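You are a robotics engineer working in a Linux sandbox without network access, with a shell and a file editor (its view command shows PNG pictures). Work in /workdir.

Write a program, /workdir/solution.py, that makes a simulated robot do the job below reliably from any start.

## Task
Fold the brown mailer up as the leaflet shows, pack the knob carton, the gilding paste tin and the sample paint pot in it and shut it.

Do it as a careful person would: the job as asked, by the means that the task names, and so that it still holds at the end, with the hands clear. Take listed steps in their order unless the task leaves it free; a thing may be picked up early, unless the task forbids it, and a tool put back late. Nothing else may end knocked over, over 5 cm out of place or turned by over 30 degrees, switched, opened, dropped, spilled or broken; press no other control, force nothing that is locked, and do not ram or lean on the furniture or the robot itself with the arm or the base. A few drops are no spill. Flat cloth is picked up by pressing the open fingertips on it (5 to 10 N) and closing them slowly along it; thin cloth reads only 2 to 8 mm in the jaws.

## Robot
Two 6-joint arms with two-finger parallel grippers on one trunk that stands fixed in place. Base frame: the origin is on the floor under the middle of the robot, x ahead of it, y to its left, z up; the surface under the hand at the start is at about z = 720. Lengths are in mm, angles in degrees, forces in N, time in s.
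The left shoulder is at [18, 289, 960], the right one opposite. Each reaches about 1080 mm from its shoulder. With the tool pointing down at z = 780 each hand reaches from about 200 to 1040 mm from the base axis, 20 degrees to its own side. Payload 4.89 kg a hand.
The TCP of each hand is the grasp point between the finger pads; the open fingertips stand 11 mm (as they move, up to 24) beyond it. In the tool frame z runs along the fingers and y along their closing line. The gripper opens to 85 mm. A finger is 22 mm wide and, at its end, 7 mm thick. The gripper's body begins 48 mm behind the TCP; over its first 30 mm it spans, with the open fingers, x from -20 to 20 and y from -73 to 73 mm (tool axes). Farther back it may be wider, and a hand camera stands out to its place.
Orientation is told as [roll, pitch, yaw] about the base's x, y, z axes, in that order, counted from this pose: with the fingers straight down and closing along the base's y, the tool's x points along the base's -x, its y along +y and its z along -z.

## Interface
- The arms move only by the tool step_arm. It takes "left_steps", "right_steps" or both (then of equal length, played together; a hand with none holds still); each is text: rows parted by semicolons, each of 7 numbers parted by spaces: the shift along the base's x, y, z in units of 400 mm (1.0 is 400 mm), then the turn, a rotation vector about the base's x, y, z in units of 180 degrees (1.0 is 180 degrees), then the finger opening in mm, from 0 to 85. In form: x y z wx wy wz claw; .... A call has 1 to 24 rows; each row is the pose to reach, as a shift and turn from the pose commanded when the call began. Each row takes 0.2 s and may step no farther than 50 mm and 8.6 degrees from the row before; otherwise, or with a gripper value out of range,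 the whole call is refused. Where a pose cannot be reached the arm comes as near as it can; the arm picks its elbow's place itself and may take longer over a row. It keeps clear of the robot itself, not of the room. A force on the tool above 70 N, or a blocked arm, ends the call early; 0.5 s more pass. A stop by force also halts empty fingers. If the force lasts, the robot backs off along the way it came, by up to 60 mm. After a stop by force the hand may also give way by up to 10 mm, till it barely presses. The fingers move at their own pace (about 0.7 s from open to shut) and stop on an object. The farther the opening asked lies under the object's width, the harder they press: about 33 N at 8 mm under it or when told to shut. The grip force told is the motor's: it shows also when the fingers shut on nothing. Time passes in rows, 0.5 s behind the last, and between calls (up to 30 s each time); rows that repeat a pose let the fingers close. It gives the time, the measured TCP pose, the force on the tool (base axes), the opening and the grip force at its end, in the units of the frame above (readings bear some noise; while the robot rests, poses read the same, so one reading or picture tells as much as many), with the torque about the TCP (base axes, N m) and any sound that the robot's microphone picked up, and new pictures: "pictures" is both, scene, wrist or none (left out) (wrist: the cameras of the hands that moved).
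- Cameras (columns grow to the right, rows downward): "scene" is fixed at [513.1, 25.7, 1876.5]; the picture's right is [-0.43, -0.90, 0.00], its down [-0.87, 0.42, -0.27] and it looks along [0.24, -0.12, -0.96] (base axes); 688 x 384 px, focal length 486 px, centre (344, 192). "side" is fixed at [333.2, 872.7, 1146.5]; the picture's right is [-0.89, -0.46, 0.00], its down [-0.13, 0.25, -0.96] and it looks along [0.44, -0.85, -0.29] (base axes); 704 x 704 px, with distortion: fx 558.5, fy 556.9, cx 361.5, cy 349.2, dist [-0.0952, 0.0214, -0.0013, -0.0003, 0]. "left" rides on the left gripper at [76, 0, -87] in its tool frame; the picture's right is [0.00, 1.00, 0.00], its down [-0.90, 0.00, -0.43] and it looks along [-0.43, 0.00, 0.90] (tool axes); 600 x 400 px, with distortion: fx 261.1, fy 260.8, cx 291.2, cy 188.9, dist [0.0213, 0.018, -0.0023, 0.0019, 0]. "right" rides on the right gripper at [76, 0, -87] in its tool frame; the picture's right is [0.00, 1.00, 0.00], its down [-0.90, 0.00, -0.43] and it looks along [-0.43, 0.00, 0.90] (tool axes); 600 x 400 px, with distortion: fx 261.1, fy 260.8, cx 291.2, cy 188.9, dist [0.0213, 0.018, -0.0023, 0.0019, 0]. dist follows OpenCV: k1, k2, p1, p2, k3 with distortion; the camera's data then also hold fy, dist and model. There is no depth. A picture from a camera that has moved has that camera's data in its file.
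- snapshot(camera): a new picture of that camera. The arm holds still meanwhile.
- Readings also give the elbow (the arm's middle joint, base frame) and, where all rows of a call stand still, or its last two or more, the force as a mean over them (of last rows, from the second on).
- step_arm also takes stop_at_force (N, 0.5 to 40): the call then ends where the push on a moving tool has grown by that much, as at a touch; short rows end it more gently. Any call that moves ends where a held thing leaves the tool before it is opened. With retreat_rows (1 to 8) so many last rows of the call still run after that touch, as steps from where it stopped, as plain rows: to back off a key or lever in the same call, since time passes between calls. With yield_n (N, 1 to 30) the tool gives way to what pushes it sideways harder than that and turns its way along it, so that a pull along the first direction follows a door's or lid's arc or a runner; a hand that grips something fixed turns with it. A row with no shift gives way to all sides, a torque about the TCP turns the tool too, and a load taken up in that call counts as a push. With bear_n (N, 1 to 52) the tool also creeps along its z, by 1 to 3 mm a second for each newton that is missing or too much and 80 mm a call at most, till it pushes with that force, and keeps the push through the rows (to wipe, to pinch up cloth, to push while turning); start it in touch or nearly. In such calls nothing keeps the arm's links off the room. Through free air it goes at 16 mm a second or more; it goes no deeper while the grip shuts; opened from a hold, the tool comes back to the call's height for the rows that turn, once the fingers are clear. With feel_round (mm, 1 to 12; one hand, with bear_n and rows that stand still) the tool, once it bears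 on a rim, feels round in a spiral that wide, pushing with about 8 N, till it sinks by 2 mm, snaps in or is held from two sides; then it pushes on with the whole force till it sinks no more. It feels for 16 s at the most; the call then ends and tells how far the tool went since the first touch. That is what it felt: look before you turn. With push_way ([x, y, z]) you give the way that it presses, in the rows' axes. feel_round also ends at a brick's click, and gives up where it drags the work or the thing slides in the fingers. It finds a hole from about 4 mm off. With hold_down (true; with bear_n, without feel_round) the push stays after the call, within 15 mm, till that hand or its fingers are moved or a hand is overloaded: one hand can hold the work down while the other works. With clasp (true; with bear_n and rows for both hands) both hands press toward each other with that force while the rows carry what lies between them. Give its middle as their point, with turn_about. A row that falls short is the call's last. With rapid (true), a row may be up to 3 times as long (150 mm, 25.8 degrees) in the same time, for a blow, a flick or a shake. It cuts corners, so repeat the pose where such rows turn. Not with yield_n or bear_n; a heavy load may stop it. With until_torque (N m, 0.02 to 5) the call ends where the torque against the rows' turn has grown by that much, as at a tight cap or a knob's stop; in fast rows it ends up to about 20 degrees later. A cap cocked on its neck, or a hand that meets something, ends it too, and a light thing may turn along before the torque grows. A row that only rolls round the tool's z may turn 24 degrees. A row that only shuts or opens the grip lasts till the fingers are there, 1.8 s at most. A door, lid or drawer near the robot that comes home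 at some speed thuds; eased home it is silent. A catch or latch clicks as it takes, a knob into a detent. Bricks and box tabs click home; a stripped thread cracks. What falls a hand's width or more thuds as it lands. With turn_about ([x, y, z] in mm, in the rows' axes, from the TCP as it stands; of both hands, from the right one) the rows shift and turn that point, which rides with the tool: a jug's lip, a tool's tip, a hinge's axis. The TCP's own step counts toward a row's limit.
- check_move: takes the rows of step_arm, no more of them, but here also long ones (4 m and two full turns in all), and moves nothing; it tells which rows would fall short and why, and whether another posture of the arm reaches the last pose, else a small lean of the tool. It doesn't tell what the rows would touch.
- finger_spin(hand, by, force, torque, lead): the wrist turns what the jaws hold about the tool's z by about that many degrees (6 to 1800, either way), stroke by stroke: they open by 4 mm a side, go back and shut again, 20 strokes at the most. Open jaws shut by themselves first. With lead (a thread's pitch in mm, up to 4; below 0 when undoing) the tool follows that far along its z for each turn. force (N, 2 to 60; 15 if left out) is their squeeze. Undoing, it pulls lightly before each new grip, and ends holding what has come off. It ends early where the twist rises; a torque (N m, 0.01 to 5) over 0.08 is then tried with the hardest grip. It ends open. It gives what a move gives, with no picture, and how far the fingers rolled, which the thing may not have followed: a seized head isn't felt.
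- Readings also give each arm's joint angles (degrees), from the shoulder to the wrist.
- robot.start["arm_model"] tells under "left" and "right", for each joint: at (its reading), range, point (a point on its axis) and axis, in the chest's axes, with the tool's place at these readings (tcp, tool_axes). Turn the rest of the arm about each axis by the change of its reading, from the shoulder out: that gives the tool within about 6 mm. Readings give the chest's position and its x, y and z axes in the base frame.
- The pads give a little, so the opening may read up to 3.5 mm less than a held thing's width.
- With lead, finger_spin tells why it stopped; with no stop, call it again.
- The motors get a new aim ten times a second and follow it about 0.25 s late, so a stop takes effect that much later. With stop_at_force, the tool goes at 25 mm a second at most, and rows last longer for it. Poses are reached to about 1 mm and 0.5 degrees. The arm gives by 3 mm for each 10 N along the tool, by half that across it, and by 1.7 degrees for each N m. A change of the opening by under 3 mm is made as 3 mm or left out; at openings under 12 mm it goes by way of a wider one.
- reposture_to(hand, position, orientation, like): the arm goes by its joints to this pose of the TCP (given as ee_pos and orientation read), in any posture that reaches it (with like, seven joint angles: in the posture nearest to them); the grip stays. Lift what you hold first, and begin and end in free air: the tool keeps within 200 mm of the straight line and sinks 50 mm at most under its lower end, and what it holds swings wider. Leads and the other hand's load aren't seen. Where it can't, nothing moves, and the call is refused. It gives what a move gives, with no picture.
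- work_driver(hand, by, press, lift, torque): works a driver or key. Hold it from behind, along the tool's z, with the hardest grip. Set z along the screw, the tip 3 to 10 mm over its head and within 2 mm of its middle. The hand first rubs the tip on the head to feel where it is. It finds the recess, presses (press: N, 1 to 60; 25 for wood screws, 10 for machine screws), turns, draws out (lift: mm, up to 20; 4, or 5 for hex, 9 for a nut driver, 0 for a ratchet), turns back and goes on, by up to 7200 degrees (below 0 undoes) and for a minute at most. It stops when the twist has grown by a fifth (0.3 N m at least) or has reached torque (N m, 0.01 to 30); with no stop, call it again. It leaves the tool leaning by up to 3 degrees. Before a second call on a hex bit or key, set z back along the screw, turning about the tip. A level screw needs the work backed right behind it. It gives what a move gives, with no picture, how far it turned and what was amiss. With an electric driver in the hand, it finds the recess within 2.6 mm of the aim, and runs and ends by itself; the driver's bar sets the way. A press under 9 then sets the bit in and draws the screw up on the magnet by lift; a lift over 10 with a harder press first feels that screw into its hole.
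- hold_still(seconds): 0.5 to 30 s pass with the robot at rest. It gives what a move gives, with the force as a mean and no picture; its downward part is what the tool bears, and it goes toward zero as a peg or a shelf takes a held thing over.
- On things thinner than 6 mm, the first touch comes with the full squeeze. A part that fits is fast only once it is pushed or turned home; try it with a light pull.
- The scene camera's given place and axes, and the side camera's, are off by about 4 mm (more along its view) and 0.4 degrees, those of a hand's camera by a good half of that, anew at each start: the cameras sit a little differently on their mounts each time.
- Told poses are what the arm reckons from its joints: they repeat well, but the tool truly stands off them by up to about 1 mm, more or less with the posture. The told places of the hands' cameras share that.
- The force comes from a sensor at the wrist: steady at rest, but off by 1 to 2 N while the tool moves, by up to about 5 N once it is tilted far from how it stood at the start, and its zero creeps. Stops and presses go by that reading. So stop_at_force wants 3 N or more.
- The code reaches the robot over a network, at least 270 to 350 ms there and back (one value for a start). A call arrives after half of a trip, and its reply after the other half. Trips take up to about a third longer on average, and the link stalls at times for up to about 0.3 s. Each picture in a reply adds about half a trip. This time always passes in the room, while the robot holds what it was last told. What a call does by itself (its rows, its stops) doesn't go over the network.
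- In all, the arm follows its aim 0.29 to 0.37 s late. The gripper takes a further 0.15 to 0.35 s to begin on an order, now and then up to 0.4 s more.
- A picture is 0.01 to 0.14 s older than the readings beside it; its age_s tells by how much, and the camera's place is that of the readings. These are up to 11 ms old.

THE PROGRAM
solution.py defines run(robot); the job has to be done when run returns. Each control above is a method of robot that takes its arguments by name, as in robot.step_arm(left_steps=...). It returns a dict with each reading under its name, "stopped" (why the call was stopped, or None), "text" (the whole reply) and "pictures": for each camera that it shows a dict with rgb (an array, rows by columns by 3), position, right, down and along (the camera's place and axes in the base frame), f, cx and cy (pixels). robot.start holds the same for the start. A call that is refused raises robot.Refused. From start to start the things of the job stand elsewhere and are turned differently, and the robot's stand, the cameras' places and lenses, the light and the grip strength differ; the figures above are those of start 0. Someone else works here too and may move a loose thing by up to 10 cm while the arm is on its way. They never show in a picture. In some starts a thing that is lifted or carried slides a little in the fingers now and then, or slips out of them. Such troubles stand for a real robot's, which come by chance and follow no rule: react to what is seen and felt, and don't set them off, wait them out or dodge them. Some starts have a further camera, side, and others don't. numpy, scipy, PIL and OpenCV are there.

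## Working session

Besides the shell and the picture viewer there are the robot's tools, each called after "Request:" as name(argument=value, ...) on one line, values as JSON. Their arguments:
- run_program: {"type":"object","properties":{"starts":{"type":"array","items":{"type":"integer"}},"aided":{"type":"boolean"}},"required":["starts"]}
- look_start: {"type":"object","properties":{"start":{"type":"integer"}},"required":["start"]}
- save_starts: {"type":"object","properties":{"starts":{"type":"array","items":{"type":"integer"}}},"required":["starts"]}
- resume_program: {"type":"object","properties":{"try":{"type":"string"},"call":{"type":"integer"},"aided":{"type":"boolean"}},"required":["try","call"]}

Start 0 reads:
time: 0.0
left_ee_pos: [638.9, 92.5, 1015.1]
left_orientation: [0.1, 0.0, 0.0]
left_contact_force: [0.0, 0.0, 0.0]
left_ft_torque: [0.0, 0.0, 0.0]
left_gripper_width: 85.2
left_grasp_force: 0.0
left_joint angles: [17.9, 23.6, 0.0, 80.0, 103.6, 90.1, 17.9]
left_elbow: [220.1, 361.0, 1349.0]
right_ee_pos: [502.9, -387.6, 1037.5]
right_orientation: [-0.1, 0.0, 0.0]
right_contact_force: [0.0, 0.0, 0.0]
right_ft_torque: [0.0, 0.0, 0.0]
right_gripper_width: 85.2
right_grasp_force: 0.0
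right_joint angles: [-13.3, -7.4, 0.0, 112.5, 105.1, 90.1, -13.3]
right_elbow: [7.9, -400.9, 1380.7]
chest position: [0.1, 0.0, 960.1]
chest axes: [[1.0, 0.0, 0.0], [0.0, 1.0, 0.0], [0.0, 0.0, 1.0]]
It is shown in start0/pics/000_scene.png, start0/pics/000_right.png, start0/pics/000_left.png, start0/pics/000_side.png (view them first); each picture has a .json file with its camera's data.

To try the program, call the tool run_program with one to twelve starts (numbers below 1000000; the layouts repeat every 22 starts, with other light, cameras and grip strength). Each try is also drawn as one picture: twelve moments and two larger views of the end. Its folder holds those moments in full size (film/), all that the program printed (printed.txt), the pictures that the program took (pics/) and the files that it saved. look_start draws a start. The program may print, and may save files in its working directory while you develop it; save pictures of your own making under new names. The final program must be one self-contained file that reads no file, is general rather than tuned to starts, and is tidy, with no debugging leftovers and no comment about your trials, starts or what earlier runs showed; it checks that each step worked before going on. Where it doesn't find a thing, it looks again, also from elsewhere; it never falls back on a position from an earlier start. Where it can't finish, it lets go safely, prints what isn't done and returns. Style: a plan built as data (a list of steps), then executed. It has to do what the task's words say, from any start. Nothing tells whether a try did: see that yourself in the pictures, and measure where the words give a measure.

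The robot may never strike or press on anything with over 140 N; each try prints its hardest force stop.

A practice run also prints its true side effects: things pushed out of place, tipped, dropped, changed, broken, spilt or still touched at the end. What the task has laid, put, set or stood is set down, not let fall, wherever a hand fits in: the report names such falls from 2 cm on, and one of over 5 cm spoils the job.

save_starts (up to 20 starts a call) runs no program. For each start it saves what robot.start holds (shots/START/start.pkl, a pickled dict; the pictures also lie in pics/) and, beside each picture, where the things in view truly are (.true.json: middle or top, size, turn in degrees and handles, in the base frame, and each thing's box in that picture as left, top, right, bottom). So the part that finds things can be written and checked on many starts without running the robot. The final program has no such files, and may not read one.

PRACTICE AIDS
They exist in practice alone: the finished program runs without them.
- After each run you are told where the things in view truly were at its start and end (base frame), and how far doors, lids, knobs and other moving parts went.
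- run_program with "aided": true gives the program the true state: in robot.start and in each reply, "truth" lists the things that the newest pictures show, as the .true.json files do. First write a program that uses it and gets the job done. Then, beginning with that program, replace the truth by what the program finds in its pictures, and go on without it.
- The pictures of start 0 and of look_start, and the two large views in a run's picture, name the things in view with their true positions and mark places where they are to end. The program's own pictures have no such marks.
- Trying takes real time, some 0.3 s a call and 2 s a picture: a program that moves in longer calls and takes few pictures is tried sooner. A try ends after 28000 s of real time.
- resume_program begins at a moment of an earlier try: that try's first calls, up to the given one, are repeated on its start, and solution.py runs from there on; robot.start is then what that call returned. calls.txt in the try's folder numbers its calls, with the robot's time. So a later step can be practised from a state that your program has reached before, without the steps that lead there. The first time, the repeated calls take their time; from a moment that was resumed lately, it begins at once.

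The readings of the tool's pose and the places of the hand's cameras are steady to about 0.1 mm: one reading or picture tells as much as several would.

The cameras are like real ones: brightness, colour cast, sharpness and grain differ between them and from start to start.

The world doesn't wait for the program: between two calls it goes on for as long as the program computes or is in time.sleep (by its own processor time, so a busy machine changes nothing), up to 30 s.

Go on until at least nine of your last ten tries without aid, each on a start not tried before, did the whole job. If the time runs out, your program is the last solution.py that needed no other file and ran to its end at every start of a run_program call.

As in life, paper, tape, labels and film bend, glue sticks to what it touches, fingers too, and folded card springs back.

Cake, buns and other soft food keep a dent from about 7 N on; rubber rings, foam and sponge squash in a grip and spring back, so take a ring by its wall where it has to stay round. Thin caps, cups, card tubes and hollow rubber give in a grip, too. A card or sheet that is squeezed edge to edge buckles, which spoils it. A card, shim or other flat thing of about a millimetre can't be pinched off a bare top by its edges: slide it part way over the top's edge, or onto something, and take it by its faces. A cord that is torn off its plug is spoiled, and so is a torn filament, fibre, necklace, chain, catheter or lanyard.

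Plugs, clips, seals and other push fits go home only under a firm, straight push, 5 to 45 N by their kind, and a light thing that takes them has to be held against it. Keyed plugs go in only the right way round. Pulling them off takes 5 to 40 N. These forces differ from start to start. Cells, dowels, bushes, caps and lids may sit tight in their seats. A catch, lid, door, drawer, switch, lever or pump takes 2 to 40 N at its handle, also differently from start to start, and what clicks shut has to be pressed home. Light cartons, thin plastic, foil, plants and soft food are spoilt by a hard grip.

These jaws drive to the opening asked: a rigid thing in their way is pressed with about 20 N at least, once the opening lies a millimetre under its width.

```bash
cd /workdir; ls -laR . | head -50; cat start0/pics/*.json; nproc; free -g; python3 -V; python3 -c "import cv2, scipy, numpy; print(cv2.__version__, scipy.__version__, numpy.__version__)"
```

```text
.:
total 16
drwxr-xr-x  4 agent agent 4096 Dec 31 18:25 .
drwxr-xr-x 22 root  root  4096 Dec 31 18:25 ..
drwxr-xr-x  2 agent agent 4096 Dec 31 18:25 pics
drwxr-xr-x  3 agent agent 4096 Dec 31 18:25 start0

./pics:
total 8
drwxr-xr-x 2 agent agent 4096 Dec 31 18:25 .
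drwxr-xr-x 4 agent agent 4096 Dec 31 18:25 ..

./start0:
total 12
drwxr-xr-x 3 agent agent 4096 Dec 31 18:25 .
drwxr-xr-x 4 agent agent 4096 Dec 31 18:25 ..
drwxr-xr-x 2 agent agent 4096 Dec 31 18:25 pics

./start0/pics:
total 1628
drwxr-xr-x 2 agent agent   4096 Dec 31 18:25 .
drwxr-xr-x 3 agent agent   4096 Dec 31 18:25 ..
-rw-r--r-- 1 agent agent    268 Jan  1  1970 000_left.json
-rw-r--r-- 1 agent agent 322490 Jan  1  1970 000_left.png
-rw-r--r-- 1 agent agent    272 Jan  1  1970 000_right.json
-rw-r--r-- 1 agent agent 291041 Jan  1  1970 000_right.png
-rw-r--r-- 1 agent agent    194 Jan  1  1970 000_scene.json
-rw-r--r-- 1 agent agent 424356 Jan  1  1970 000_scene.png
-rw-r--r-- 1 agent agent    275 Jan  1  1970 000_side.json
-rw-r--r-- 1 agent agent 597189 Jan  1  1970 000_side.png
{"position": [562.1, 92.3, 1102.2], "right": [0.0003, 1.0, 0.0018], "down": [0.9031, -0.001, 0.4293], "along": [0.4293, 0.0014, -0.9031], "f": 261.1, "cx": 291.2, "cy": 188.9, "fy": 260.8, "dist": [0.0213, 0.018, -0.0023, 0.0019, 0], "model": "radial", "age_s": 0.095}{"position": [427.0, -387.6, 1123.9], "right": [-0.0005, 1.0, -0.0015], "down": [0.9035, 0.0012, 0.4287], "along": [0.4287, -0.0011, -0.9035], "f": 261.1, "cx": 291.2, "cy": 188.9, "fy": 260.8, "dist": [0.0213, 0.018, -0.0023, 0.0019, 0], "model": "radial", "age_s": 0.08}{"position": [513.1, 25.7, 1876.5], "right": [-0.4313, -0.9022, 0.0], "down": [-0.869, 0.4155, -0.2688], "along": [0.2425, -0.116, -0.9632], "f": 486.4, "cx": 344.0, "cy": 192.0, "age_s": 0.095}{"position": [333.2, 872.7, 1146.5], "right": [-0.8877, -0.4604, 0.0], "down": [-0.1321, 0.2548, -0.9579], "along": [0.441, -0.8504, -0.287], "f": 558.5, "cx": 361.5, "cy": 349.2, "fy": 556.9, "dist": [-0.0952, 0.0214, -0.0013, -0.0003, 0], "model": "radial", "age_s":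 0.089}2
               total        used        free      shared  buff/cache   available
Mem:               3           0           3           0           0           3
Swap:              0           0           0
Python 3.13.15
4.12.0 1.16.1 2.3.5
```

View /workdir/start0/pics/000_scene.png

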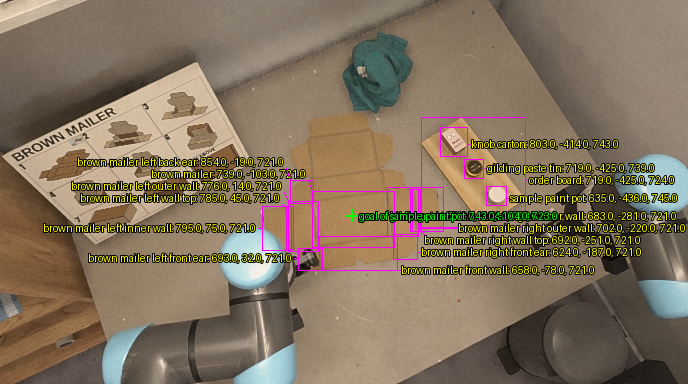

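View /workdir/start0/pics/000_right.png

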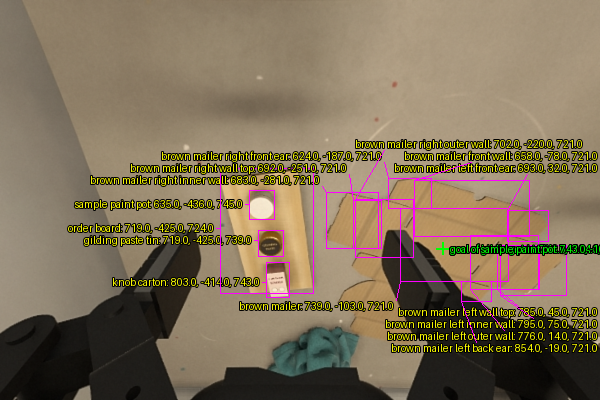

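View /workdir/start0/pics/000_left.png

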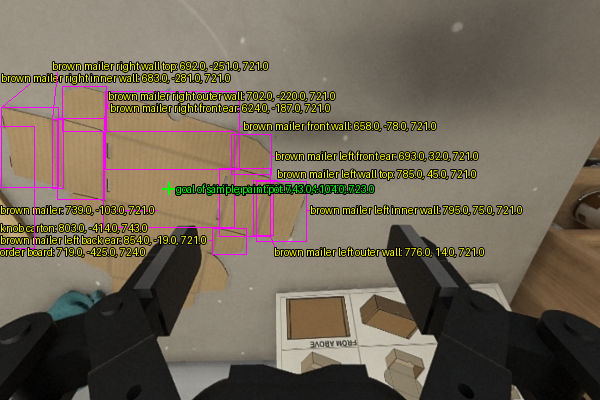

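View /workdir/start0/pics/000_side.png

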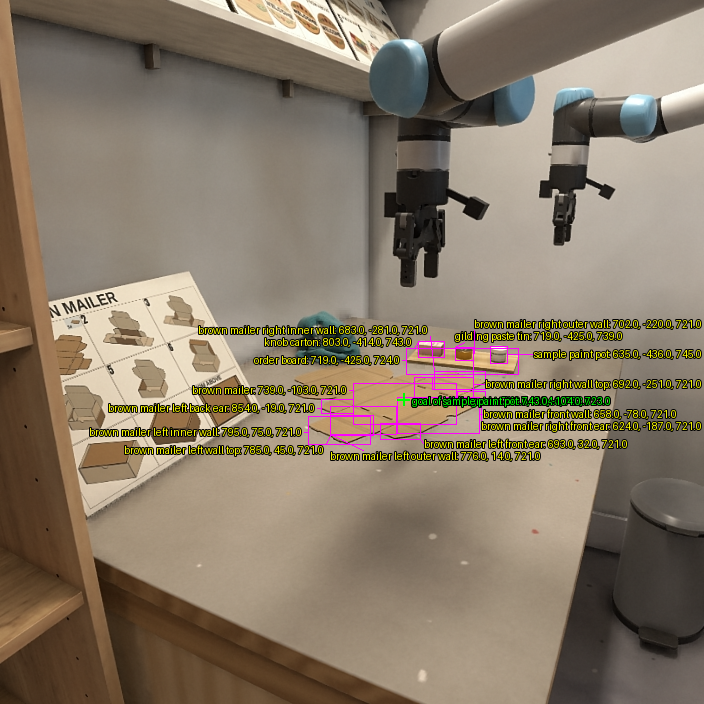

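Request:
save_starts(starts=[0,1,2,3,4,5,6,7,8,9,10,11,12,13,14,15,16,17,18,19])

```text
shots/0: start.pkl, pics/000_scene.true.json, pics/000_right.true.json, pics/000_left.true.json, pics/000_side.true.json
shots/1: start.pkl, pics/000_scene.true.json, pics/000_right.true.json, pics/000_left.true.json, pics/000_side.true.json
shots/2: start.pkl, pics/000_scene.true.json, pics/000_right.true.json, pics/000_left.true.json, pics/000_side.true.json
shots/3: start.pkl, pics/000_scene.true.json, pics/000_right.true.json, pics/000_left.true.json, pics/000_side.true.json
shots/4: start.pkl, pics/000_scene.true.json, pics/000_right.true.json, pics/000_left.true.json, pics/000_side.true.json
shots/5: start.pkl, pics/000_scene.true.json, pics/000_right.true.json, pics/000_left.true.json, pics/000_side.true.json
shots/6: start.pkl, pics/000_scene.true.json, pics/000_right.true.json, pics/000_left.true.json, pics/000_side.true.json
shots/7: start.pkl, pics/000_scene.true.json, pics/000_right.true.json, pics/000_left.true.json, pics/000_side.true.json
shots/8: start.pkl, pics/000_scene.true.json, pics/000_right.true.json, pics/000_left.true.json, pics/000_side.true.json
shots/9: start.pkl, pics/000_scene.true.json, pics/000_right.true.json, pics/000_left.true.json, pics/000_side.true.json
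shots/10: start.pkl, pics/000_scene.true.json, pics/000_right.true.json, pics/000_left.true.json, pics/000_side.true.json
shots/11: start.pkl, pics/000_scene.true.json, pics/000_right.true.json, pics/000_left.true.json, pics/000_side.true.json
shots/12: start.pkl, pics/000_scene.true.json, pics/000_right.true.json, pics/000_left.true.json, pics/000_side.true.json
shots/13: start.pkl, pics/000_scene.true.json, pics/000_right.true.json, pics/000_left.true.json, pics/000_side.true.json
shots/14: start.pkl, pics/000_scene.true.json, pics/000_right.true.json, pics/000_left.true.json, pics/000_side.true.json
shots/15: start.pkl, pics/000_scene.true.json, pics/000_right.true.json, pics/000_left.true.json, pics/000_side.true.json
shots/16: start.pkl, pics/000_scene.true.json, pics/000_right.true.json, pics/000_left.true.json, pics/000_side.true.json
shots/17: start.pkl, pics/000_scene.true.json, pics/000_right.true.json, pics/000_left.true.json, pics/000_side.true.json
shots/18: start.pkl, pics/000_scene.true.json, pics/000_right.true.json, pics/000_left.true.json, pics/000_side.true.json
shots/19: start.pkl, pics/000_scene.true.json, pics/000_right.true.json, pics/000_left.true.json, pics/000_side.true.json
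```

```bash
cd /workdir; ls -R shots/0; for f in shots/0/pics/*true.json; do echo $f; cat $f; echo; done; python3 -c "
import pickle
s=pickle.load(open('shots/0/start.pkl','rb'))
for k,v in s.items():
    if k=='pictures':
        for c,p in v.items(): print(c,{a:(b if a!='rgb' else b.shape) for a,b in p.items()})
    else: print(k,v)
"
```

```text
shots/0:
pics
start.pkl

shots/0/pics:
000_left.json
000_left.png
000_left.true.json
000_right.json
000_right.png
000_right.true.json
000_scene.json
000_scene.png
000_scene.true.json
000_side.json
000_side.png
000_side.true.json
shots/0/pics/000_left.true.json
{"time_s": 0.0, "things": [{"name": "brown mailer", "centre": [739.0, -103.0, 721.0], "size": [186.0, 113.0, 3.0], "yaw": -107.0, "tilt": 0, "foot_top_z": [720.0, 723.0], "box": [103, 131, 234, 227]}, {"name": "knob carton", "centre": [803.0, -414.0, 743.0], "size": [34.0, 60.0, 28.0], "yaw": 97.0, "tilt": 0, "foot_top_z": [729.0, 757.0], "box": [-49, 206, -6, 251]}, {"name": "brown mailer inside", "top": [743.0, -104.0, 723.0], "size": [142.0, 86.0], "yaw": -107.0}, {"name": "gilding paste tin", "centre": [719.0, -425.0, 739.0], "size": [43.0, 43.0, 21.0], "yaw": 97.0, "tilt": 0, "foot_top_z": [729.0, 750.0]}, {"name": "sample paint pot", "centre": [635.0, -436.0, 745.0], "size": [40.0, 40.0, 33.0], "yaw": 97.0, "tilt": 0, "foot_top_z": [729.0, 762.0]}, {"name": "brown mailer left front ear", "centre": [693.0, 32.0, 721.0], "handles": [[703.0, 49.0, 721.0]], "moves": "turns", "axis": [0.95, -0.3, 0.0], "pivot": [683.0, 9.0, 721.0], "now": -0.0, "shut_open": [90.0, 0.0], "box": [231, 134, 271, 174]}, {"name": "brown mailer left wall top", "centre": [785.0, 45.0, 721.0], "moves": "turns", "axis": [0.95, -0.3, 0.0], "pivot": [784.0, 41.0, 721.0], "now": 0.0, "shut_open":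 [90.0, 0.0], "box": [253, 180, 273, 235]}, {"name": "brown mailer left inner wall", "centre": [795.0, 75.0, 721.0], "handles": [[801.0, 95.0, 721.0]], "moves": "turns", "axis": [0.95, -0.3, 0.0], "pivot": [786.0, 48.0, 721.0], "now": 0.0, "shut_open": [90.0, 0.0], "box": [256, 181, 306, 241]}, {"name": "brown mailer left outer wall", "centre": [776.0, 14.0, 721.0], "moves": "turns", "axis": [0.95, -0.3, 0.0], "pivot": [767.0, -14.0, 721.0], "now": -0.0, "shut_open": [90.0, 0.0], "box": [219, 168, 270, 236]}, {"name": "brown mailer front wall", "centre": [658.0, -78.0, 721.0], "moves": "turns", "axis": [0.3, 0.95, 0.0], "pivot": [685.0, -86.0, 721.0], "now": 0.0, "shut_open": [90.0, 0.0], "box": [105, 91, 239, 169]}, {"name": "brown mailer right inner wall", "centre": [683.0, -281.0, 721.0], "handles": [[677.0, -301.0, 721.0]], "moves": "turns", "axis": [-0.95, 0.3, 0.0], "pivot": [691.0, -254.0, 721.0], "now": 0.0, "shut_open": [90.0, 0.0], "box": [1, 107, 58, 187]}, {"name": "brown mailer left back ear", "centre": [854.0, -19.0, 721.0], "handles": [[856.0, 1.0, 721.0]], "moves": "turns", "axis": [0.95, -0.3, 0.0], "pivot": [848.0, -43.0, 721.0], "now": 0.0, "shut_open": [90.0, 0.0], "box": [212, 228, 246, 254]}, {"name": "order board", "centre": [719.0, -425.0, 724.0], "size": [130.0, 260.0, 9.0], "yaw": 97.0, "tilt": 0, "foot_top_z": [720.0, 729.0], "box": [-50, 126, 34, 248]}, {"name": "brown mailer right wall top", "centre": [692.0, -251.0, 721.0], "moves": "turns", "axis": [-0.95, 0.3, 0.0], "pivot": [694.0, -247.0, 721.0], "now": 0.0, "shut_open": [90.0, 0.0], "box": [52, 119, 63, 188]}, {"name": "brown mailer right front ear", "centre": [624.0, -187.0, 721.0], "handles": [[622.0, -207.0, 721.0]], "moves": "turns", "axis": [-0.95, 0.3, 0.0], "pivot": [630.0, -163.0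, 721.0], "now": -0.0, "shut_open": [90.0, 0.0], "box": [62, 86, 106, 131]}, {"name": "brown mailer right outer wall", "centre": [702.0, -220.0, 721.0], "moves": "turns", "axis": [-0.95, 0.3, 0.0], "pivot": [711.0, -192.0, 721.0], "now": -0.0, "shut_open": [90.0, 0.0], "box": [57, 118, 104, 199]}]}
shots/0/pics/000_right.true.json
{"time_s": 0.0, "things": [{"name": "brown mailer", "centre": [739.0, -103.0, 721.0], "size": [186.0, 113.0, 3.0], "yaw": -107.0, "tilt": 0, "foot_top_z": [720.0, 723.0], "box": [400, 208, 508, 281]}, {"name": "knob carton", "centre": [803.0, -414.0, 743.0], "size": [34.0, 60.0, 28.0], "yaw": 97.0, "tilt": 0, "foot_top_z": [729.0, 757.0], "box": [266, 262, 289, 297]}, {"name": "brown mailer inside", "top": [743.0, -104.0, 723.0], "size": [142.0, 86.0], "yaw": -107.0}, {"name": "gilding paste tin", "centre": [719.0, -425.0, 739.0], "size": [43.0, 43.0, 21.0], "yaw": 97.0, "tilt": 0, "foot_top_z": [729.0, 750.0], "box": [258, 230, 283, 256]}, {"name": "sample paint pot", "centre": [635.0, -436.0, 745.0], "size": [40.0, 40.0, 33.0], "yaw": 97.0, "tilt": 0, "foot_top_z": [729.0, 762.0], "box": [249, 190, 274, 219]}, {"name": "brown mailer left front ear", "centre": [693.0, 32.0, 721.0], "handles": [[703.0, 49.0, 721.0]], "moves": "turns", "axis": [0.95, -0.3, 0.0], "pivot": [683.0, 9.0, 721.0], "now": -0.0, "shut_open": [90.0, 0.0], "box": [507, 210, 548, 241]}, {"name": "brown mailer left wall top", "centre": [785.0, 45.0, 721.0], "moves": "turns", "axis": [0.95, -0.3, 0.0], "pivot": [784.0, 41.0, 721.0], "now": 0.0, "shut_open": [90.0, 0.0], "box": [497, 245, 539, 289]}, {"name": "brown mailer left inner wall", "centre": [795.0, 75.0, 721.0], "handles": [[801.0, 95.0, 721.0]], "moves": "turns", "axis": [0.95, -0.3, 0.0], "pivot": [786.0, 48.0, 721.0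], "now": 0.0, "shut_open": [90.0, 0.0], "box": [500, 245, 566, 295]}, {"name": "brown mailer left outer wall", "centre": [776.0, 14.0, 721.0], "moves": "turns", "axis": [0.95, -0.3, 0.0], "pivot": [767.0, -14.0, 721.0], "now": -0.0, "shut_open": [90.0, 0.0], "box": [470, 235, 538, 289]}, {"name": "brown mailer front wall", "centre": [658.0, -78.0, 721.0], "moves": "turns", "axis": [0.3, 0.95, 0.0], "pivot": [685.0, -86.0, 721.0], "now": 0.0, "shut_open": [90.0, 0.0], "box": [414, 180, 529, 236]}, {"name": "brown mailer right inner wall", "centre": [683.0, -281.0, 721.0], "handles": [[677.0, -301.0, 721.0]], "moves": "turns", "axis": [-0.95, 0.3, 0.0], "pivot": [691.0, -254.0, 721.0], "now": 0.0, "shut_open": [90.0, 0.0], "box": [326, 192, 378, 248]}, {"name": "brown mailer left back ear", "centre": [854.0, -19.0, 721.0], "handles": [[856.0, 1.0, 721.0]], "moves": "turns", "axis": [0.95, -0.3, 0.0], "pivot": [848.0, -43.0, 721.0], "now": 0.0, "shut_open": [90.0, 0.0], "box": [461, 281, 491, 301]}, {"name": "order board", "centre": [719.0, -425.0, 724.0], "size": [130.0, 260.0, 9.0], "yaw": 97.0, "tilt": 0, "foot_top_z": [720.0, 729.0], "box": [220, 168, 313, 293]}, {"name": "brown mailer right wall top", "centre": [692.0, -251.0, 721.0], "moves": "turns", "axis": [-0.95, 0.3, 0.0], "pivot": [694.0, -247.0, 721.0], "now": 0.0, "shut_open": [90.0, 0.0], "box": [353, 200, 381, 248]}, {"name": "brown mailer right front ear", "centre": [624.0, -187.0, 721.0], "handles": [[622.0, -207.0, 721.0]], "moves": "turns", "axis": [-0.95, 0.3, 0.0], "pivot": [630.0, -163.0, 721.0], "now": -0.0, "shut_open": [90.0, 0.0], "box": [388, 178, 431, 208]}, {"name": "brown mailer right outer wall", "centre": [702.0, -220.0, 721.0], "moves": "turns", "axis": [-0.95, 0.3, 0.0], "pivot": [711.0,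 -192.0, 721.0], "now": -0.0, "shut_open": [90.0, 0.0], "box": [355, 199, 413, 257]}]}
shots/0/pics/000_scene.true.json
{"time_s": 0.0, "things": [{"name": "brown mailer", "centre": [739.0, -103.0, 721.0], "size": [186.0, 113.0, 3.0], "yaw": -107.0, "tilt": 0, "foot_top_z": [720.0, 723.0], "box": [312, 191, 394, 247]}, {"name": "knob carton", "centre": [803.0, -414.0, 743.0], "size": [34.0, 60.0, 28.0], "yaw": 97.0, "tilt": 0, "foot_top_z": [729.0, 757.0], "box": [440, 127, 467, 156]}, {"name": "brown mailer inside", "top": [743.0, -104.0, 723.0], "size": [142.0, 86.0], "yaw": -107.0}, {"name": "gilding paste tin", "centre": [719.0, -425.0, 739.0], "size": [43.0, 43.0, 21.0], "yaw": 97.0, "tilt": 0, "foot_top_z": [729.0, 750.0], "box": [464, 159, 483, 178]}, {"name": "sample paint pot", "centre": [635.0, -436.0, 745.0], "size": [40.0, 40.0, 33.0], "yaw": 97.0, "tilt": 0, "foot_top_z": [729.0, 762.0], "box": [486, 186, 506, 205]}, {"name": "brown mailer left front ear", "centre": [693.0, 32.0, 721.0], "handles": [[703.0, 49.0, 721.0]], "moves": "turns", "axis": [0.95, -0.3, 0.0], "pivot": [683.0, 9.0, 721.0], "now": -0.0, "shut_open": [90.0, 0.0], "box": [298, 248, 322, 270]}, {"name": "brown mailer left wall top", "centre": [785.0, 45.0, 721.0], "moves": "turns", "axis": [0.95, -0.3, 0.0], "pivot": [784.0, 41.0, 721.0], "now": 0.0, "shut_open": [90.0, 0.0], "box": [286, 206, 293, 249]}, {"name": "brown mailer left inner wall", "centre": [795.0, 75.0, 721.0], "handles": [[801.0, 95.0, 721.0]], "moves": "turns", "axis": [0.95, -0.3, 0.0], "pivot": [786.0, 48.0, 721.0], "now": 0.0, "shut_open": [90.0, 0.0], "box": [262, 206, 291, 250]}, {"name": "brown mailer left outer wall", "centre": [776.0, 14.0, 721.0], "moves": "turns", "axis": [0.95, -0.3, 0.0], "pivot": [767.0, -14.0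, 721.0], "now": -0.0, "shut_open": [90.0, 0.0], "box": [288, 201, 318, 251]}, {"name": "brown mailer front wall", "centre": [658.0, -78.0, 721.0], "moves": "turns", "axis": [0.3, 0.95, 0.0], "pivot": [685.0, -86.0, 721.0], "now": 0.0, "shut_open": [90.0, 0.0], "box": [319, 236, 397, 270]}, {"name": "brown mailer right inner wall", "centre": [683.0, -281.0, 721.0], "handles": [[677.0, -301.0, 721.0]], "moves": "turns", "axis": [-0.95, 0.3, 0.0], "pivot": [691.0, -254.0, 721.0], "now": 0.0, "shut_open": [90.0, 0.0], "box": [412, 187, 443, 231]}, {"name": "brown mailer left back ear", "centre": [854.0, -19.0, 721.0], "handles": [[856.0, 1.0, 721.0]], "moves": "turns", "axis": [0.95, -0.3, 0.0], "pivot": [848.0, -43.0, 721.0], "now": 0.0, "shut_open": [90.0, 0.0], "box": [290, 180, 313, 203]}, {"name": "order board", "centre": [719.0, -425.0, 724.0], "size": [130.0, 260.0, 9.0], "yaw": 97.0, "tilt": 0, "foot_top_z": [720.0, 729.0], "box": [421, 117, 525, 227]}, {"name": "brown mailer right wall top", "centre": [692.0, -251.0, 721.0], "moves": "turns", "axis": [-0.95, 0.3, 0.0], "pivot": [694.0, -247.0, 721.0], "now": 0.0, "shut_open": [90.0, 0.0], "box": [410, 189, 420, 231]}, {"name": "brown mailer right front ear", "centre": [624.0, -187.0, 721.0], "handles": [[622.0, -207.0, 721.0]], "moves": "turns", "axis": [-0.95, 0.3, 0.0], "pivot": [630.0, -163.0, 721.0], "now": -0.0, "shut_open": [90.0, 0.0], "box": [393, 234, 417, 259]}, {"name": "brown mailer right outer wall", "centre": [702.0, -220.0, 721.0], "moves": "turns", "axis": [-0.95, 0.3, 0.0], "pivot": [711.0, -192.0, 721.0], "now": -0.0, "shut_open": [90.0, 0.0], "box": [387, 187, 418, 236]}]}
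shots/0/pics/000_side.true.json
{"time_s": 0.0, "things": [{"name": "brown mailer", "centre": [739.0, -103.0, 721.0], "size": [186.0, 113.0, 3.0], "yaw": -107.0, "tilt": 0, "foot_top_z": [720.0, 723.0], "box": [353, 383, 456, 424]}, {"name": "knob carton", "centre": [803.0, -414.0, 743.0], "size": [34.0, 60.0, 28.0], "yaw": 97.0, "tilt": 0, "foot_top_z": [729.0, 757.0], "box": [418, 341, 444, 357]}, {"name": "brown mailer inside", "top": [743.0, -104.0, 723.0], "size": [142.0, 86.0], "yaw": -107.0}, {"name": "gilding paste tin", "centre": [719.0, -425.0, 739.0], "size": [43.0, 43.0, 21.0], "yaw": 97.0, "tilt": 0, "foot_top_z": [729.0, 750.0], "box": [455, 347, 473, 360]}, {"name": "sample paint pot", "centre": [635.0, -436.0, 745.0], "size": [40.0, 40.0, 33.0], "yaw": 97.0, "tilt": 0, "foot_top_z": [729.0, 762.0], "box": [490, 346, 507, 363]}, {"name": "brown mailer left front ear", "centre": [693.0, 32.0, 721.0], "handles": [[703.0, 49.0, 721.0]], "moves": "turns", "axis": [0.95, -0.3, 0.0], "pivot": [683.0, 9.0, 721.0], "now": -0.0, "shut_open": [90.0, 0.0], "box": [380, 423, 420, 439]}, {"name": "brown mailer left wall top", "centre": [785.0, 45.0, 721.0], "moves": "turns", "axis": [0.95, -0.3, 0.0], "pivot": [784.0, 41.0, 721.0], "now": 0.0, "shut_open": [90.0, 0.0], "box": [330, 415, 373, 435]}, {"name": "brown mailer left inner wall", "centre": [795.0, 75.0, 721.0], "handles": [[801.0, 95.0, 721.0]], "moves": "turns", "axis": [0.95, -0.3, 0.0], "pivot": [786.0, 48.0, 721.0], "now": 0.0, "shut_open": [90.0, 0.0], "box": [308, 416, 370, 444]}, {"name": "brown mailer left outer wall", "centre": [776.0, 14.0, 721.0], "moves": "turns", "axis": [0.95, -0.3, 0.0], "pivot": [767.0, -14.0, 721.0], "now": -0.0, "shut_open": [90.0, 0.0], "box": [330, 406, 396, 434]}, {"name":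 "brown mailer front wall", "centre": [658.0, -78.0, 721.0], "moves": "turns", "axis": [0.3, 0.95, 0.0], "pivot": [685.0, -86.0, 721.0], "now": 0.0, "shut_open": [90.0, 0.0], "box": [397, 397, 479, 433]}, {"name": "brown mailer right inner wall", "centre": [683.0, -281.0, 721.0], "handles": [[677.0, -301.0, 721.0]], "moves": "turns", "axis": [-0.95, 0.3, 0.0], "pivot": [691.0, -254.0, 721.0], "now": 0.0, "shut_open": [90.0, 0.0], "box": [434, 371, 485, 389]}, {"name": "brown mailer left back ear", "centre": [854.0, -19.0, 721.0], "handles": [[856.0, 1.0, 721.0]], "moves": "turns", "axis": [0.95, -0.3, 0.0], "pivot": [848.0, -43.0, 721.0], "now": 0.0, "shut_open": [90.0, 0.0], "box": [321, 399, 353, 413]}, {"name": "order board", "centre": [719.0, -425.0, 724.0], "size": [130.0, 260.0, 9.0], "yaw": 97.0, "tilt": 0, "foot_top_z": [720.0, 729.0], "box": [406, 348, 518, 374]}, {"name": "brown mailer right wall top", "centre": [692.0, -251.0, 721.0], "moves": "turns", "axis": [-0.95, 0.3, 0.0], "pivot": [694.0, -247.0, 721.0], "now": 0.0, "shut_open": [90.0, 0.0], "box": [432, 377, 473, 389]}, {"name": "brown mailer right front ear", "centre": [624.0, -187.0, 721.0], "handles": [[622.0, -207.0, 721.0]], "moves": "turns", "axis": [-0.95, 0.3, 0.0], "pivot": [630.0, -163.0, 721.0], "now": -0.0, "shut_open": [90.0, 0.0], "box": [457, 391, 485, 404]}, {"name": "brown mailer right outer wall", "centre": [702.0, -220.0, 721.0], "moves": "turns", "axis": [-0.95, 0.3, 0.0], "pivot": [711.0, -192.0, 721.0], "now": -0.0, "shut_open": [90.0, 0.0], "box": [414, 377, 473, 397]}]}
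stopped None
text time: 0.0
left_ee_pos: [638.9, 92.5, 1015.1]
left_orientation: [0.1, 0.0, 0.0]
left_contact_force: [0.0, 0.0, 0.0]
left_ft_torque: [0.0, 0.0, 0.0]
left_gripper_width: 85.2
left_grasp_force: 0.0
left_joint angles: [17.9, 23.6, 0.0, 80.0, 103.6, 90.1, 17.9]
left_elbow: [220.1, 361.0, 1349.0]
right_ee_pos: [502.9, -387.6, 1037.5]
right_orientation: [-0.1, 0.0, 0.0]
right_contact_force: [0.0, 0.0, 0.0]
right_ft_torque: [0.0, 0.0, 0.0]
right_gripper_width: 85.2
right_grasp_force: 0.0
right_joint angles: [-13.3, -7.4, 0.0, 112.5, 105.1, 90.1, -13.3]
right_elbow: [7.9, -400.9, 1380.7]
chest position: [0.1, 0.0, 960.1]
chest axes: [[1.0, 0.0, 0.0], [0.0, 1.0, 0.0], [0.0, 0.0, 1.0]]
time 0.0
left_ee_pos [638.9, 92.5, 1015.1]
left_orientation [0.1, 0.0, 0.0]
left_contact_force [0.0, 0.0, 0.0]
left_ft_torque [0.0, 0.0, 0.0]
left_gripper_width 85.2
left_grasp_force 0.0
left_joint angles [17.9, 23.6, 0.0, 80.0, 103.6, 90.1, 17.9]
left_elbow [220.1, 361.0, 1349.0]
right_ee_pos [502.9, -387.6, 1037.5]
right_orientation [-0.1, 0.0, 0.0]
right_contact_force [0.0, 0.0, 0.0]
right_ft_torque [0.0, 0.0, 0.0]
right_gripper_width 85.2
right_grasp_force 0.0
right_joint angles [-13.3, -7.4, 0.0, 112.5, 105.1, 90.1, -13.3]
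right_elbow [7.9, -400.9, 1380.7]
chest position [0.1, 0.0, 960.1]
chest axes [[1.0, 0.0, 0.0], [0.0, 1.0, 0.0], [0.0, 0.0, 1.0]]
scene {'position': array([ 513.1,   25.7, 1876.5]), 'right': array([-0.4313, -0.9022,  0.    ]), 'down': array([-0.869 ,  0.4155, -0.2688]), 'along': array([ 0.2425, -0.116 , -0.9632]), 'f': 486.4, 'cx': 344.0, 'cy': 192.0, 'age_s': 0.095, 'rgb': (384, 688, 3)}
right {'position': array([ 427. , -387.6, 1123.9]), 'right': array([-5.0e-04,  1.0e+00, -1.5e-03]), 'down': array([0.9035, 0.0012, 0.4287]), 'along': array([ 0.4287, -0.0011, -0.9035]), 'f': 261.1, 'cx': 291.2, 'cy': 188.9, 'fy': 260.8, 'dist': array([ 0.0213,  0.018 , -0.0023,  0.0019,  0.    ]), 'model': 'radial', 'age_s': 0.08, 'rgb': (400, 600, 3)}
left {'position': array([ 562.1,   92.3, 1102.2]), 'right': array([3.0e-04, 1.0e+00, 1.8e-03]), 'down': array([ 0.9031, -0.001 ,  0.4293]), 'along': array([ 0.4293,  0.0014, -0.9031]), 'f': 261.1, 'cx': 291.2, 'cy': 188.9, 'fy': 260.8, 'dist': array([ 0.0213,  0.018 , -0.0023,  0.0019,  0.    ]), 'model': 'radial', 'age_s': 0.095, 'rgb': (400, 600, 3)}
side {'position': array([ 333.2,  872.7, 1146.5]), 'right': array([-0.8877, -0.4604,  0.    ]), 'down': array([-0.1321,  0.2548, -0.9579]), 'along': array([ 0.441 , -0.8504, -0.287 ]), 'f': 558.5, 'cx': 361.5, 'cy': 349.2, 'fy': 556.9, 'dist': array([-0.0952,  0.0214, -0.0013, -0.0003,  0.    ]), 'model': 'radial', 'age_s': 0.089, 'rgb': (704, 704, 3)}
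arm_model {'left': {'at': [17.9, 23.63, 0.0, 79.97, 103.63, 90.06, 17.88], 'range': [[-170.0, 170.0], [-95.0, 112.0], [0.0, 0.0], [2.0, 164.0], [-66.0, 273.0], [-170.0, 170.0], [-175.0, 175.0]], 'point': [[60.0, 420.0, 0.0], [17.6, 288.7, 0.0], [17.6, 288.7, 0.0], [220.0, 361.0, 389.4], [582.5, 243.8, 297.2], [543.5, 123.0, 297.2], [638.7, 92.3, 197.2]], 'axis': [[0.0, 0.0, -1.0], [0.3074, 0.9516, 0.0], [0.0, 0.0, 0.0], [0.3074, 0.9516, 0.0], [-0.3074, -0.9516, 0.0], [0.9516, -0.3074, 0.0005], [-0.0008, -0.0009, 1.0]], 'slides': [False, False, False, False, False, False, False], 'tcp': [638.8, 92.5, 55.2], 'tool_axes': [[-1.0, 0.0005, -0.0008], [0.0005, 1.0, 0.0009], [0.0008, 0.0009, -1.0]]}, 'right': {'at': [-13.31, -7.42, 0.0, 112.5, 105.11, 90.12, -13.3], 'range': [[-170.0, 170.0], [-95.0, 112.0], [0.0, 0.0], [2.0, 164.0], [-66.0, 273.0], [-170.0, 170.0], [-175.0, 175.0]], 'point': [[60.0, -420.0, 0.0], [91.8, -285.7, 0.0], [91.8, -285.7, 0.0], [8.2, -400.6, 421.4], [376.5, -487.7, 319.5], [405.8, -364.1, 319.5], [503.1, -387.3, 219.5]], 'axis': [[0.0, 0.0, 1.0], [0.2302, 0.9731, 0.0], [0.0, 0.0, 0.0], [0.2302, 0.9731, 0.0], [-0.2302, -0.9731, 0.0], [-0.9731, 0.2302, -0.0005], [0.0, -0.0022, -1.0]], 'slides': [False, False, False, False, False, False, False], 'tcp': [503.1, -387.7, 77.5], 'tool_axes': [[-1.0, 0.0001, 0.0], [0.0001, 1.0, -0.0022], [0.0, -0.0022, -1.0]]}}
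```

Request:
save_starts(starts=[20,21])

```text
shots/20: start.pkl, pics/000_scene.true.json, pics/000_right.true.json, pics/000_left.true.json, pics/000_side.true.json
shots/21: start.pkl, pics/000_scene.true.json, pics/000_right.true.json, pics/000_left.true.json, pics/000_side.true.json
```

```bash
cd /workdir; mkdir -p tmp; cat > tmp/ov.py <<'E'
import pickle, json, numpy as np, cv2, glob
ims=[]
for i in range(22):
    s=pickle.load(open(f'shots/{i}/start.pkl','rb'))
    T={}
    for f in glob.glob(f'shots/{i}/pics/*true.json'):
        for t in json.load(open(f))['things']: T[t['name']]=t
    m=T['brown mailer']
    print(i,list(s['pictures']),'M',m['centre'],m['size'],m['yaw'], 'L',s['left_ee_pos'],'R',s['right_ee_pos'], s['chest position'], s['pictures']['scene']['rgb'].shape, s['pictures']['scene']['f'])
    for n in T:
        if not n.startswith('brown mailer'): print('    ',n,T[n].get('centre'),T[n].get('size'),T[n].get('yaw'))
    im=s['pictures']['scene']['rgb'][:,:,::-1].copy()
    cv2.putText(im,str(i),(10,30),0,1,(0,0,255),2)
    ims.append(cv2.resize(im,(688,384)))
ims+= [ims[0]*0]*2
for k in range(4):
    g=ims[k*6:k*6+6]
    cv2.imwrite(f'tmp/ov{k}.png',np.vstack([np.hstack(g[j*2:j*2+2]) for j in range(3)]))
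E
python3 tmp/ov.py
```

```text
0 ['scene', 'right', 'left', 'side'] M [739.0, -103.0, 721.0] [186.0, 113.0, 3.0] -107.0 L [638.9, 92.5, 1015.1] R [502.9, -387.6, 1037.5] [0.1, 0.0, 960.1] (384, 688, 3) 486.4
     knob carton [803.0, -414.0, 743.0] [34.0, 60.0, 28.0] 97.0
     gilding paste tin [719.0, -425.0, 739.0] [43.0, 43.0, 21.0] 97.0
     sample paint pot [635.0, -436.0, 745.0] [40.0, 40.0, 33.0] 97.0
     order board [719.0, -425.0, 724.0] [130.0, 260.0, 9.0] 97.0
1 ['scene', 'right', 'left', 'side'] M [780.0, -71.0, 722.0] [186.0, 113.0, 3.0] -138.0 L [660.4, 21.9, 976.1] R [534.6, -578.6, 960.0] [0.1, 0.1, 959.9] (384, 688, 3) 517.4
     knob carton [723.0, -374.0, 743.0] [34.0, 60.0, 28.0] -173.0
     gilding paste tin [732.0, -458.0, 739.0] [43.0, 43.0, 21.0] -173.0
     sample paint pot [742.0, -543.0, 745.0] [40.0, 40.0, 33.0] -173.0
     order board [732.0, -458.0, 724.0] [130.0, 260.0, 9.0] -173.0
2 ['scene', 'right', 'left', 'side'] M [743.0, -99.0, 721.0] [186.0, 113.0, 3.0] -105.0 L [560.6, 12.9, 1063.6] R [456.6, -382.3, 988.7] [0.1, 0.2, 960.0] (384, 688, 3) 527.5
     knob carton [623.0, -421.0, 743.0] [34.0, 60.0, 28.0] -82.0
     gilding paste tin [707.0, -410.0, 739.0] [43.0, 43.0, 21.0] -82.0
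     sample paint pot [791.0, -399.0, 745.0] [40.0, 40.0, 33.0] -82.0
     order board [707.0, -410.0, 724.0] [130.0, 260.0, 9.0] -82.0
3 ['scene', 'right', 'left', 'side'] M [692.0, -54.0, 721.0] [186.0, 113.0, 3.0] -98.0 L [560.0, 24.2, 1026.4] R [439.6, -457.8, 957.1] [-0.0, -0.1, 960.0] (384, 688, 3) 482.5
     knob carton [873.0, -492.0, 743.0] [34.0, 60.0, 28.0] 67.0
     gilding paste tin [794.0, -460.0, 739.0] [43.0, 43.0, 21.0] 67.0
     sample paint pot [716.0, -427.0, 745.0] [40.0, 40.0, 33.0] 67.0
4 ['scene', 'right', 'left', 'side'] M [711.0, -16.0, 721.0] [186.0, 113.0, 3.0] -94.0 L [646.5, 3.0, 970.6] R [513.7, -419.9, 964.2] [0.2, -0.0, 959.9] (384, 688, 3) 299.5
     knob carton [793.0, -467.0, 743.0] [34.0, 60.0, 28.0] 73.0
     gilding paste tin [712.0, -443.0, 739.0] [43.0, 43.0, 21.0] 73.0
     sample paint pot [630.0, -418.0, 745.0] [40.0, 40.0, 33.0] 73.0
     order board [712.0, -443.0, 724.0] [130.0, 260.0, 9.0] 73.0
5 ['scene', 'right', 'left', 'side'] M [692.0, -116.0, 721.0] [186.0, 113.0, 3.0] -83.0 L [646.6, -10.8, 964.7] R [459.6, -521.1, 993.6] [-0.2, -0.1, 960.0] (384, 688, 3) 503.0
     knob carton [680.0, -465.0, 743.0] [34.0, 60.0, 28.0] -98.0
     gilding paste tin [764.0, -477.0, 739.0] [43.0, 43.0, 21.0] -98.0
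     sample paint pot [848.0, -489.0, 745.0] [40.0, 40.0, 33.0] -98.0
6 ['scene', 'right', 'left', 'side'] M [714.0, -125.0, 721.0] [186.0, 113.0, 3.0] -65.0 L [560.3, -31.3, 984.0] R [470.6, -391.2, 1038.5] [0.1, 0.1, 960.1] (384, 688, 3) 407.5
     knob carton [800.0, -431.0, 743.0] [34.0, 60.0, 28.0] 89.0
     gilding paste tin [715.0, -429.0, 739.0] [43.0, 43.0, 21.0] 89.0
     sample paint pot [630.0, -428.0, 745.0] [40.0, 40.0, 33.0] 89.0
     order board [715.0, -429.0, 724.0] [130.0, 260.0, 9.0] 89.0
7 ['scene', 'right', 'left', 'side'] M [750.0, -121.0, 721.0] [186.0, 113.0, 3.0] -68.0 L [558.3, 47.4, 1053.3] R [547.4, -522.4, 970.7] [0.1, 0.1, 959.9] (384, 688, 3) 504.5
     knob carton [755.0, -556.0, 743.0] [34.0, 60.0, 28.0] 19.0
     gilding paste tin [728.0, -476.0, 739.0] [43.0, 43.0, 21.0] 19.0
     sample paint pot [700.0, -396.0, 745.0] [40.0, 40.0, 33.0] 19.0
     order board [728.0, -476.0, 724.0] [130.0, 260.0, 9.0] 19.0
8 ['scene', 'right', 'left', 'side'] M [703.0, -149.0, 721.0] [186.0, 113.0, 3.0] -129.0 L [560.3, 8.3, 1064.5] R [502.1, -502.3, 1027.7] [0.1, 0.1, 960.1] (384, 688, 3) 505.6
     knob carton [719.0, -485.0, 743.0] [34.0, 60.0, 28.0] -90.0
     gilding paste tin [804.0, -485.0, 739.0] [43.0, 43.0, 21.0] -90.0
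     sample paint pot [889.0, -485.0, 745.0] [40.0, 40.0, 33.0] -90.0
     order board [804.0, -485.0, 724.0] [130.0, 260.0, 9.0] -90.0
9 ['scene', 'right', 'left', 'side'] M [771.0, -133.0, 721.0] [186.0, 113.0, 3.0] 23.0 L [645.7, 35.6, 975.5] R [513.5, -399.5, 999.9] [-0.1, -0.0, 960.1] (384, 688, 3) 427.3
     knob carton [795.0, -430.0, 743.0] [34.0, 60.0, 28.0] 70.0
     gilding paste tin [715.0, -401.0, 739.0] [43.0, 43.0, 21.0] 70.0
     sample paint pot [635.0, -373.0, 745.0] [40.0, 40.0, 33.0] 70.0
     order board [715.0, -401.0, 724.0] [130.0, 260.0, 9.0] 70.0
10 ['scene', 'right', 'left', 'side'] M [795.0, -91.0, 721.0] [186.0, 113.0, 3.0] 33.0 L [560.4, 10.0, 1035.2] R [538.3, -480.9, 1011.8] [-0.0, 0.0, 960.1] (384, 688, 3) 527.5
     knob carton [672.0, -382.0, 743.0] [34.0, 60.0, 28.0] -117.0
     gilding paste tin [748.0, -421.0, 739.0] [43.0, 43.0, 21.0] -117.0
     sample paint pot [824.0, -459.0, 745.0] [40.0, 40.0, 33.0] -117.0
     order board [748.0, -421.0, 724.0] [130.0, 260.0, 9.0] -117.0
11 ['scene', 'right', 'left', 'side'] M [791.0, -100.0, 721.0] [186.0, 113.0, 3.0] 37.0 L [643.0, 67.7, 973.1] R [616.6, -516.9, 1049.9] [-0.0, -0.1, 960.0] (384, 688, 3) 284.3
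     knob carton [647.0, -441.0, 743.0] [34.0, 60.0, 28.0] -100.0
     gilding paste tin [731.0, -455.0, 739.0] [43.0, 43.0, 21.0] -100.0
     sample paint pot [815.0, -469.0, 745.0] [40.0, 40.0, 33.0] -100.0
     order board [731.0, -455.0, 724.0] [130.0, 260.0, 9.0] -100.0
12 ['scene', 'right', 'left', 'side'] M [672.0, -137.0, 722.0] [186.0, 113.0, 3.0] -103.0 L [560.7, -11.2, 982.6] R [566.5, -547.5, 1051.8] [0.1, -0.0, 959.8] (384, 688, 3) 499.4
     knob carton [791.0, -446.0, 743.0] [34.0, 60.0, 28.0] 95.0
     gilding paste tin [706.0, -453.0, 739.0] [43.0, 43.0, 21.0] 95.0
     sample paint pot [621.0, -461.0, 745.0] [40.0, 40.0, 33.0] 95.0
     order board [706.0, -453.0, 724.0] [130.0, 260.0, 9.0] 95.0
13 ['scene', 'right', 'left', 'side'] M [748.0, -110.0, 721.0] [186.0, 113.0, 3.0] -109.0 L [558.5, -46.5, 1029.9] R [424.7, -439.1, 968.0] [-0.1, 0.1, 960.0] (384, 688, 3) 455.1
     knob carton [753.0, -454.0, 743.0] [34.0, 60.0, 28.0] 171.0
     gilding paste tin [739.0, -538.0, 739.0] [43.0, 43.0, 21.0] 171.0
     sample paint pot [726.0, -622.0, 745.0] [40.0, 40.0, 33.0] 171.0
     order board [739.0, -538.0, 724.0] [130.0, 260.0, 9.0] 171.0
14 ['scene', 'right', 'left', 'side'] M [703.0, -149.0, 721.0] [186.0, 113.0, 3.0] -75.0 L [559.4, 36.7, 1060.7] R [603.4, -530.8, 955.5] [-0.1, 0.1, 960.0] (384, 688, 3) 463.2
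     knob carton [825.0, -472.0, 743.0] [34.0, 60.0, 28.0] 92.0
     gilding paste tin [740.0, -474.0, 739.0] [43.0, 43.0, 21.0] 92.0
     sample paint pot [655.0, -476.0, 745.0] [40.0, 40.0, 33.0] 92.0
     order board [740.0, -474.0, 724.0] [130.0, 260.0, 9.0] 92.0
15 ['scene', 'right', 'left', 'side'] M [709.0, -88.0, 721.0] [186.0, 113.0, 3.0] -81.0 L [559.5, 36.3, 1040.0] R [428.9, -445.4, 1056.5] [0.1, -0.1, 959.9] (384, 688, 3) 386.7
     knob carton [822.0, -470.0, 743.0] [34.0, 60.0, 28.0] 57.0
     gilding paste tin [750.0, -424.0, 739.0] [43.0, 43.0, 21.0] 57.0
     sample paint pot [679.0, -377.0, 745.0] [40.0, 40.0, 33.0] 57.0
16 ['scene', 'right', 'left', 'side'] M [752.0, -119.0, 722.0] [186.0, 113.0, 3.0] -140.0 L [560.3, -0.9, 1062.8] R [468.1, -375.9, 1036.4] [-0.0, 0.0, 960.1] (384, 688, 3) 418.9
     knob carton [691.0, -425.0, 743.0] [34.0, 60.0, 28.0] -100.0
     gilding paste tin [775.0, -439.0, 739.0] [43.0, 43.0, 21.0] -100.0
     sample paint pot [859.0, -453.0, 745.0] [40.0, 40.0, 33.0] -100.0
     order board [775.0, -439.0, 724.0] [130.0, 260.0, 9.0] -100.0
17 ['scene', 'right', 'left', 'side'] M [704.0, -192.0, 721.0] [186.0, 113.0, 3.0] -4.0 L [560.0, 18.5, 1021.7] R [470.3, -503.6, 1058.4] [0.0, -0.1, 959.8] (384, 688, 3) 527.5
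     knob carton [735.0, -437.0, 743.0] [34.0, 60.0, 28.0] -180.0
     gilding paste tin [736.0, -522.0, 739.0] [43.0, 43.0, 21.0] -180.0
     sample paint pot [736.0, -607.0, 745.0] [40.0, 40.0, 33.0] -180.0
18 ['scene', 'right', 'left', 'side'] M [720.0, -116.0, 721.0] [186.0, 113.0, 3.0] -105.0 L [559.2, -34.6, 1039.7] R [495.9, -486.3, 980.1] [-0.2, 0.0, 960.2] (384, 688, 3) 527.5
     knob carton [666.0, -515.0, 743.0] [34.0, 60.0, 28.0] -108.0
     gilding paste tin [747.0, -541.0, 739.0] [43.0, 43.0, 21.0] -108.0
     sample paint pot [827.0, -567.0, 745.0] [40.0, 40.0, 33.0] -108.0
     order board [747.0, -541.0, 724.0] [130.0, 260.0, 9.0] -108.0
19 ['scene', 'right', 'left', 'side'] M [726.0, -104.0, 721.0] [186.0, 113.0, 3.0] -112.0 L [559.9, -25.6, 956.7] R [584.6, -475.4, 1055.5] [-0.1, -0.1, 959.8] (384, 688, 3) 527.5
     knob carton [662.0, -494.0, 743.0] [34.0, 60.0, 28.0] -62.0
     gilding paste tin [737.0, -454.0, 739.0] [43.0, 43.0, 21.0] -62.0
     sample paint pot [813.0, -414.0, 745.0] [40.0, 40.0, 33.0] -62.0
     order board [737.0, -454.0, 724.0] [130.0, 260.0, 9.0] -62.0
20 ['scene', 'right', 'left', 'side'] M [760.0, -118.0, 721.0] [186.0, 113.0, 3.0] -158.0 L [560.5, 13.4, 1041.8] R [577.5, -559.4, 1001.2] [0.0, 0.2, 960.1] (384, 688, 3) 494.5
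     knob carton [660.0, -438.0, 743.0] [34.0, 60.0, 28.0] -113.0
     gilding paste tin [738.0, -471.0, 739.0] [43.0, 43.0, 21.0] -113.0
     sample paint pot [816.0, -504.0, 745.0] [40.0, 40.0, 33.0] -113.0
     order board [738.0, -471.0, 724.0] [130.0, 260.0, 9.0] -113.0
21 ['scene', 'right', 'left', 'side'] M [765.0, -80.0, 721.0] [186.0, 113.0, 3.0] -143.0 L [560.1, 26.3, 1064.0] R [430.6, -446.0, 1034.2] [0.1, 0.1, 960.1] (384, 688, 3) 492.8
     knob carton [721.0, -390.0, 743.0] [34.0, 60.0, 28.0] -144.0
     gilding paste tin [771.0, -459.0, 739.0] [43.0, 43.0, 21.0] -144.0
     sample paint pot [821.0, -528.0, 745.0] [40.0, 40.0, 33.0] -144.0
```

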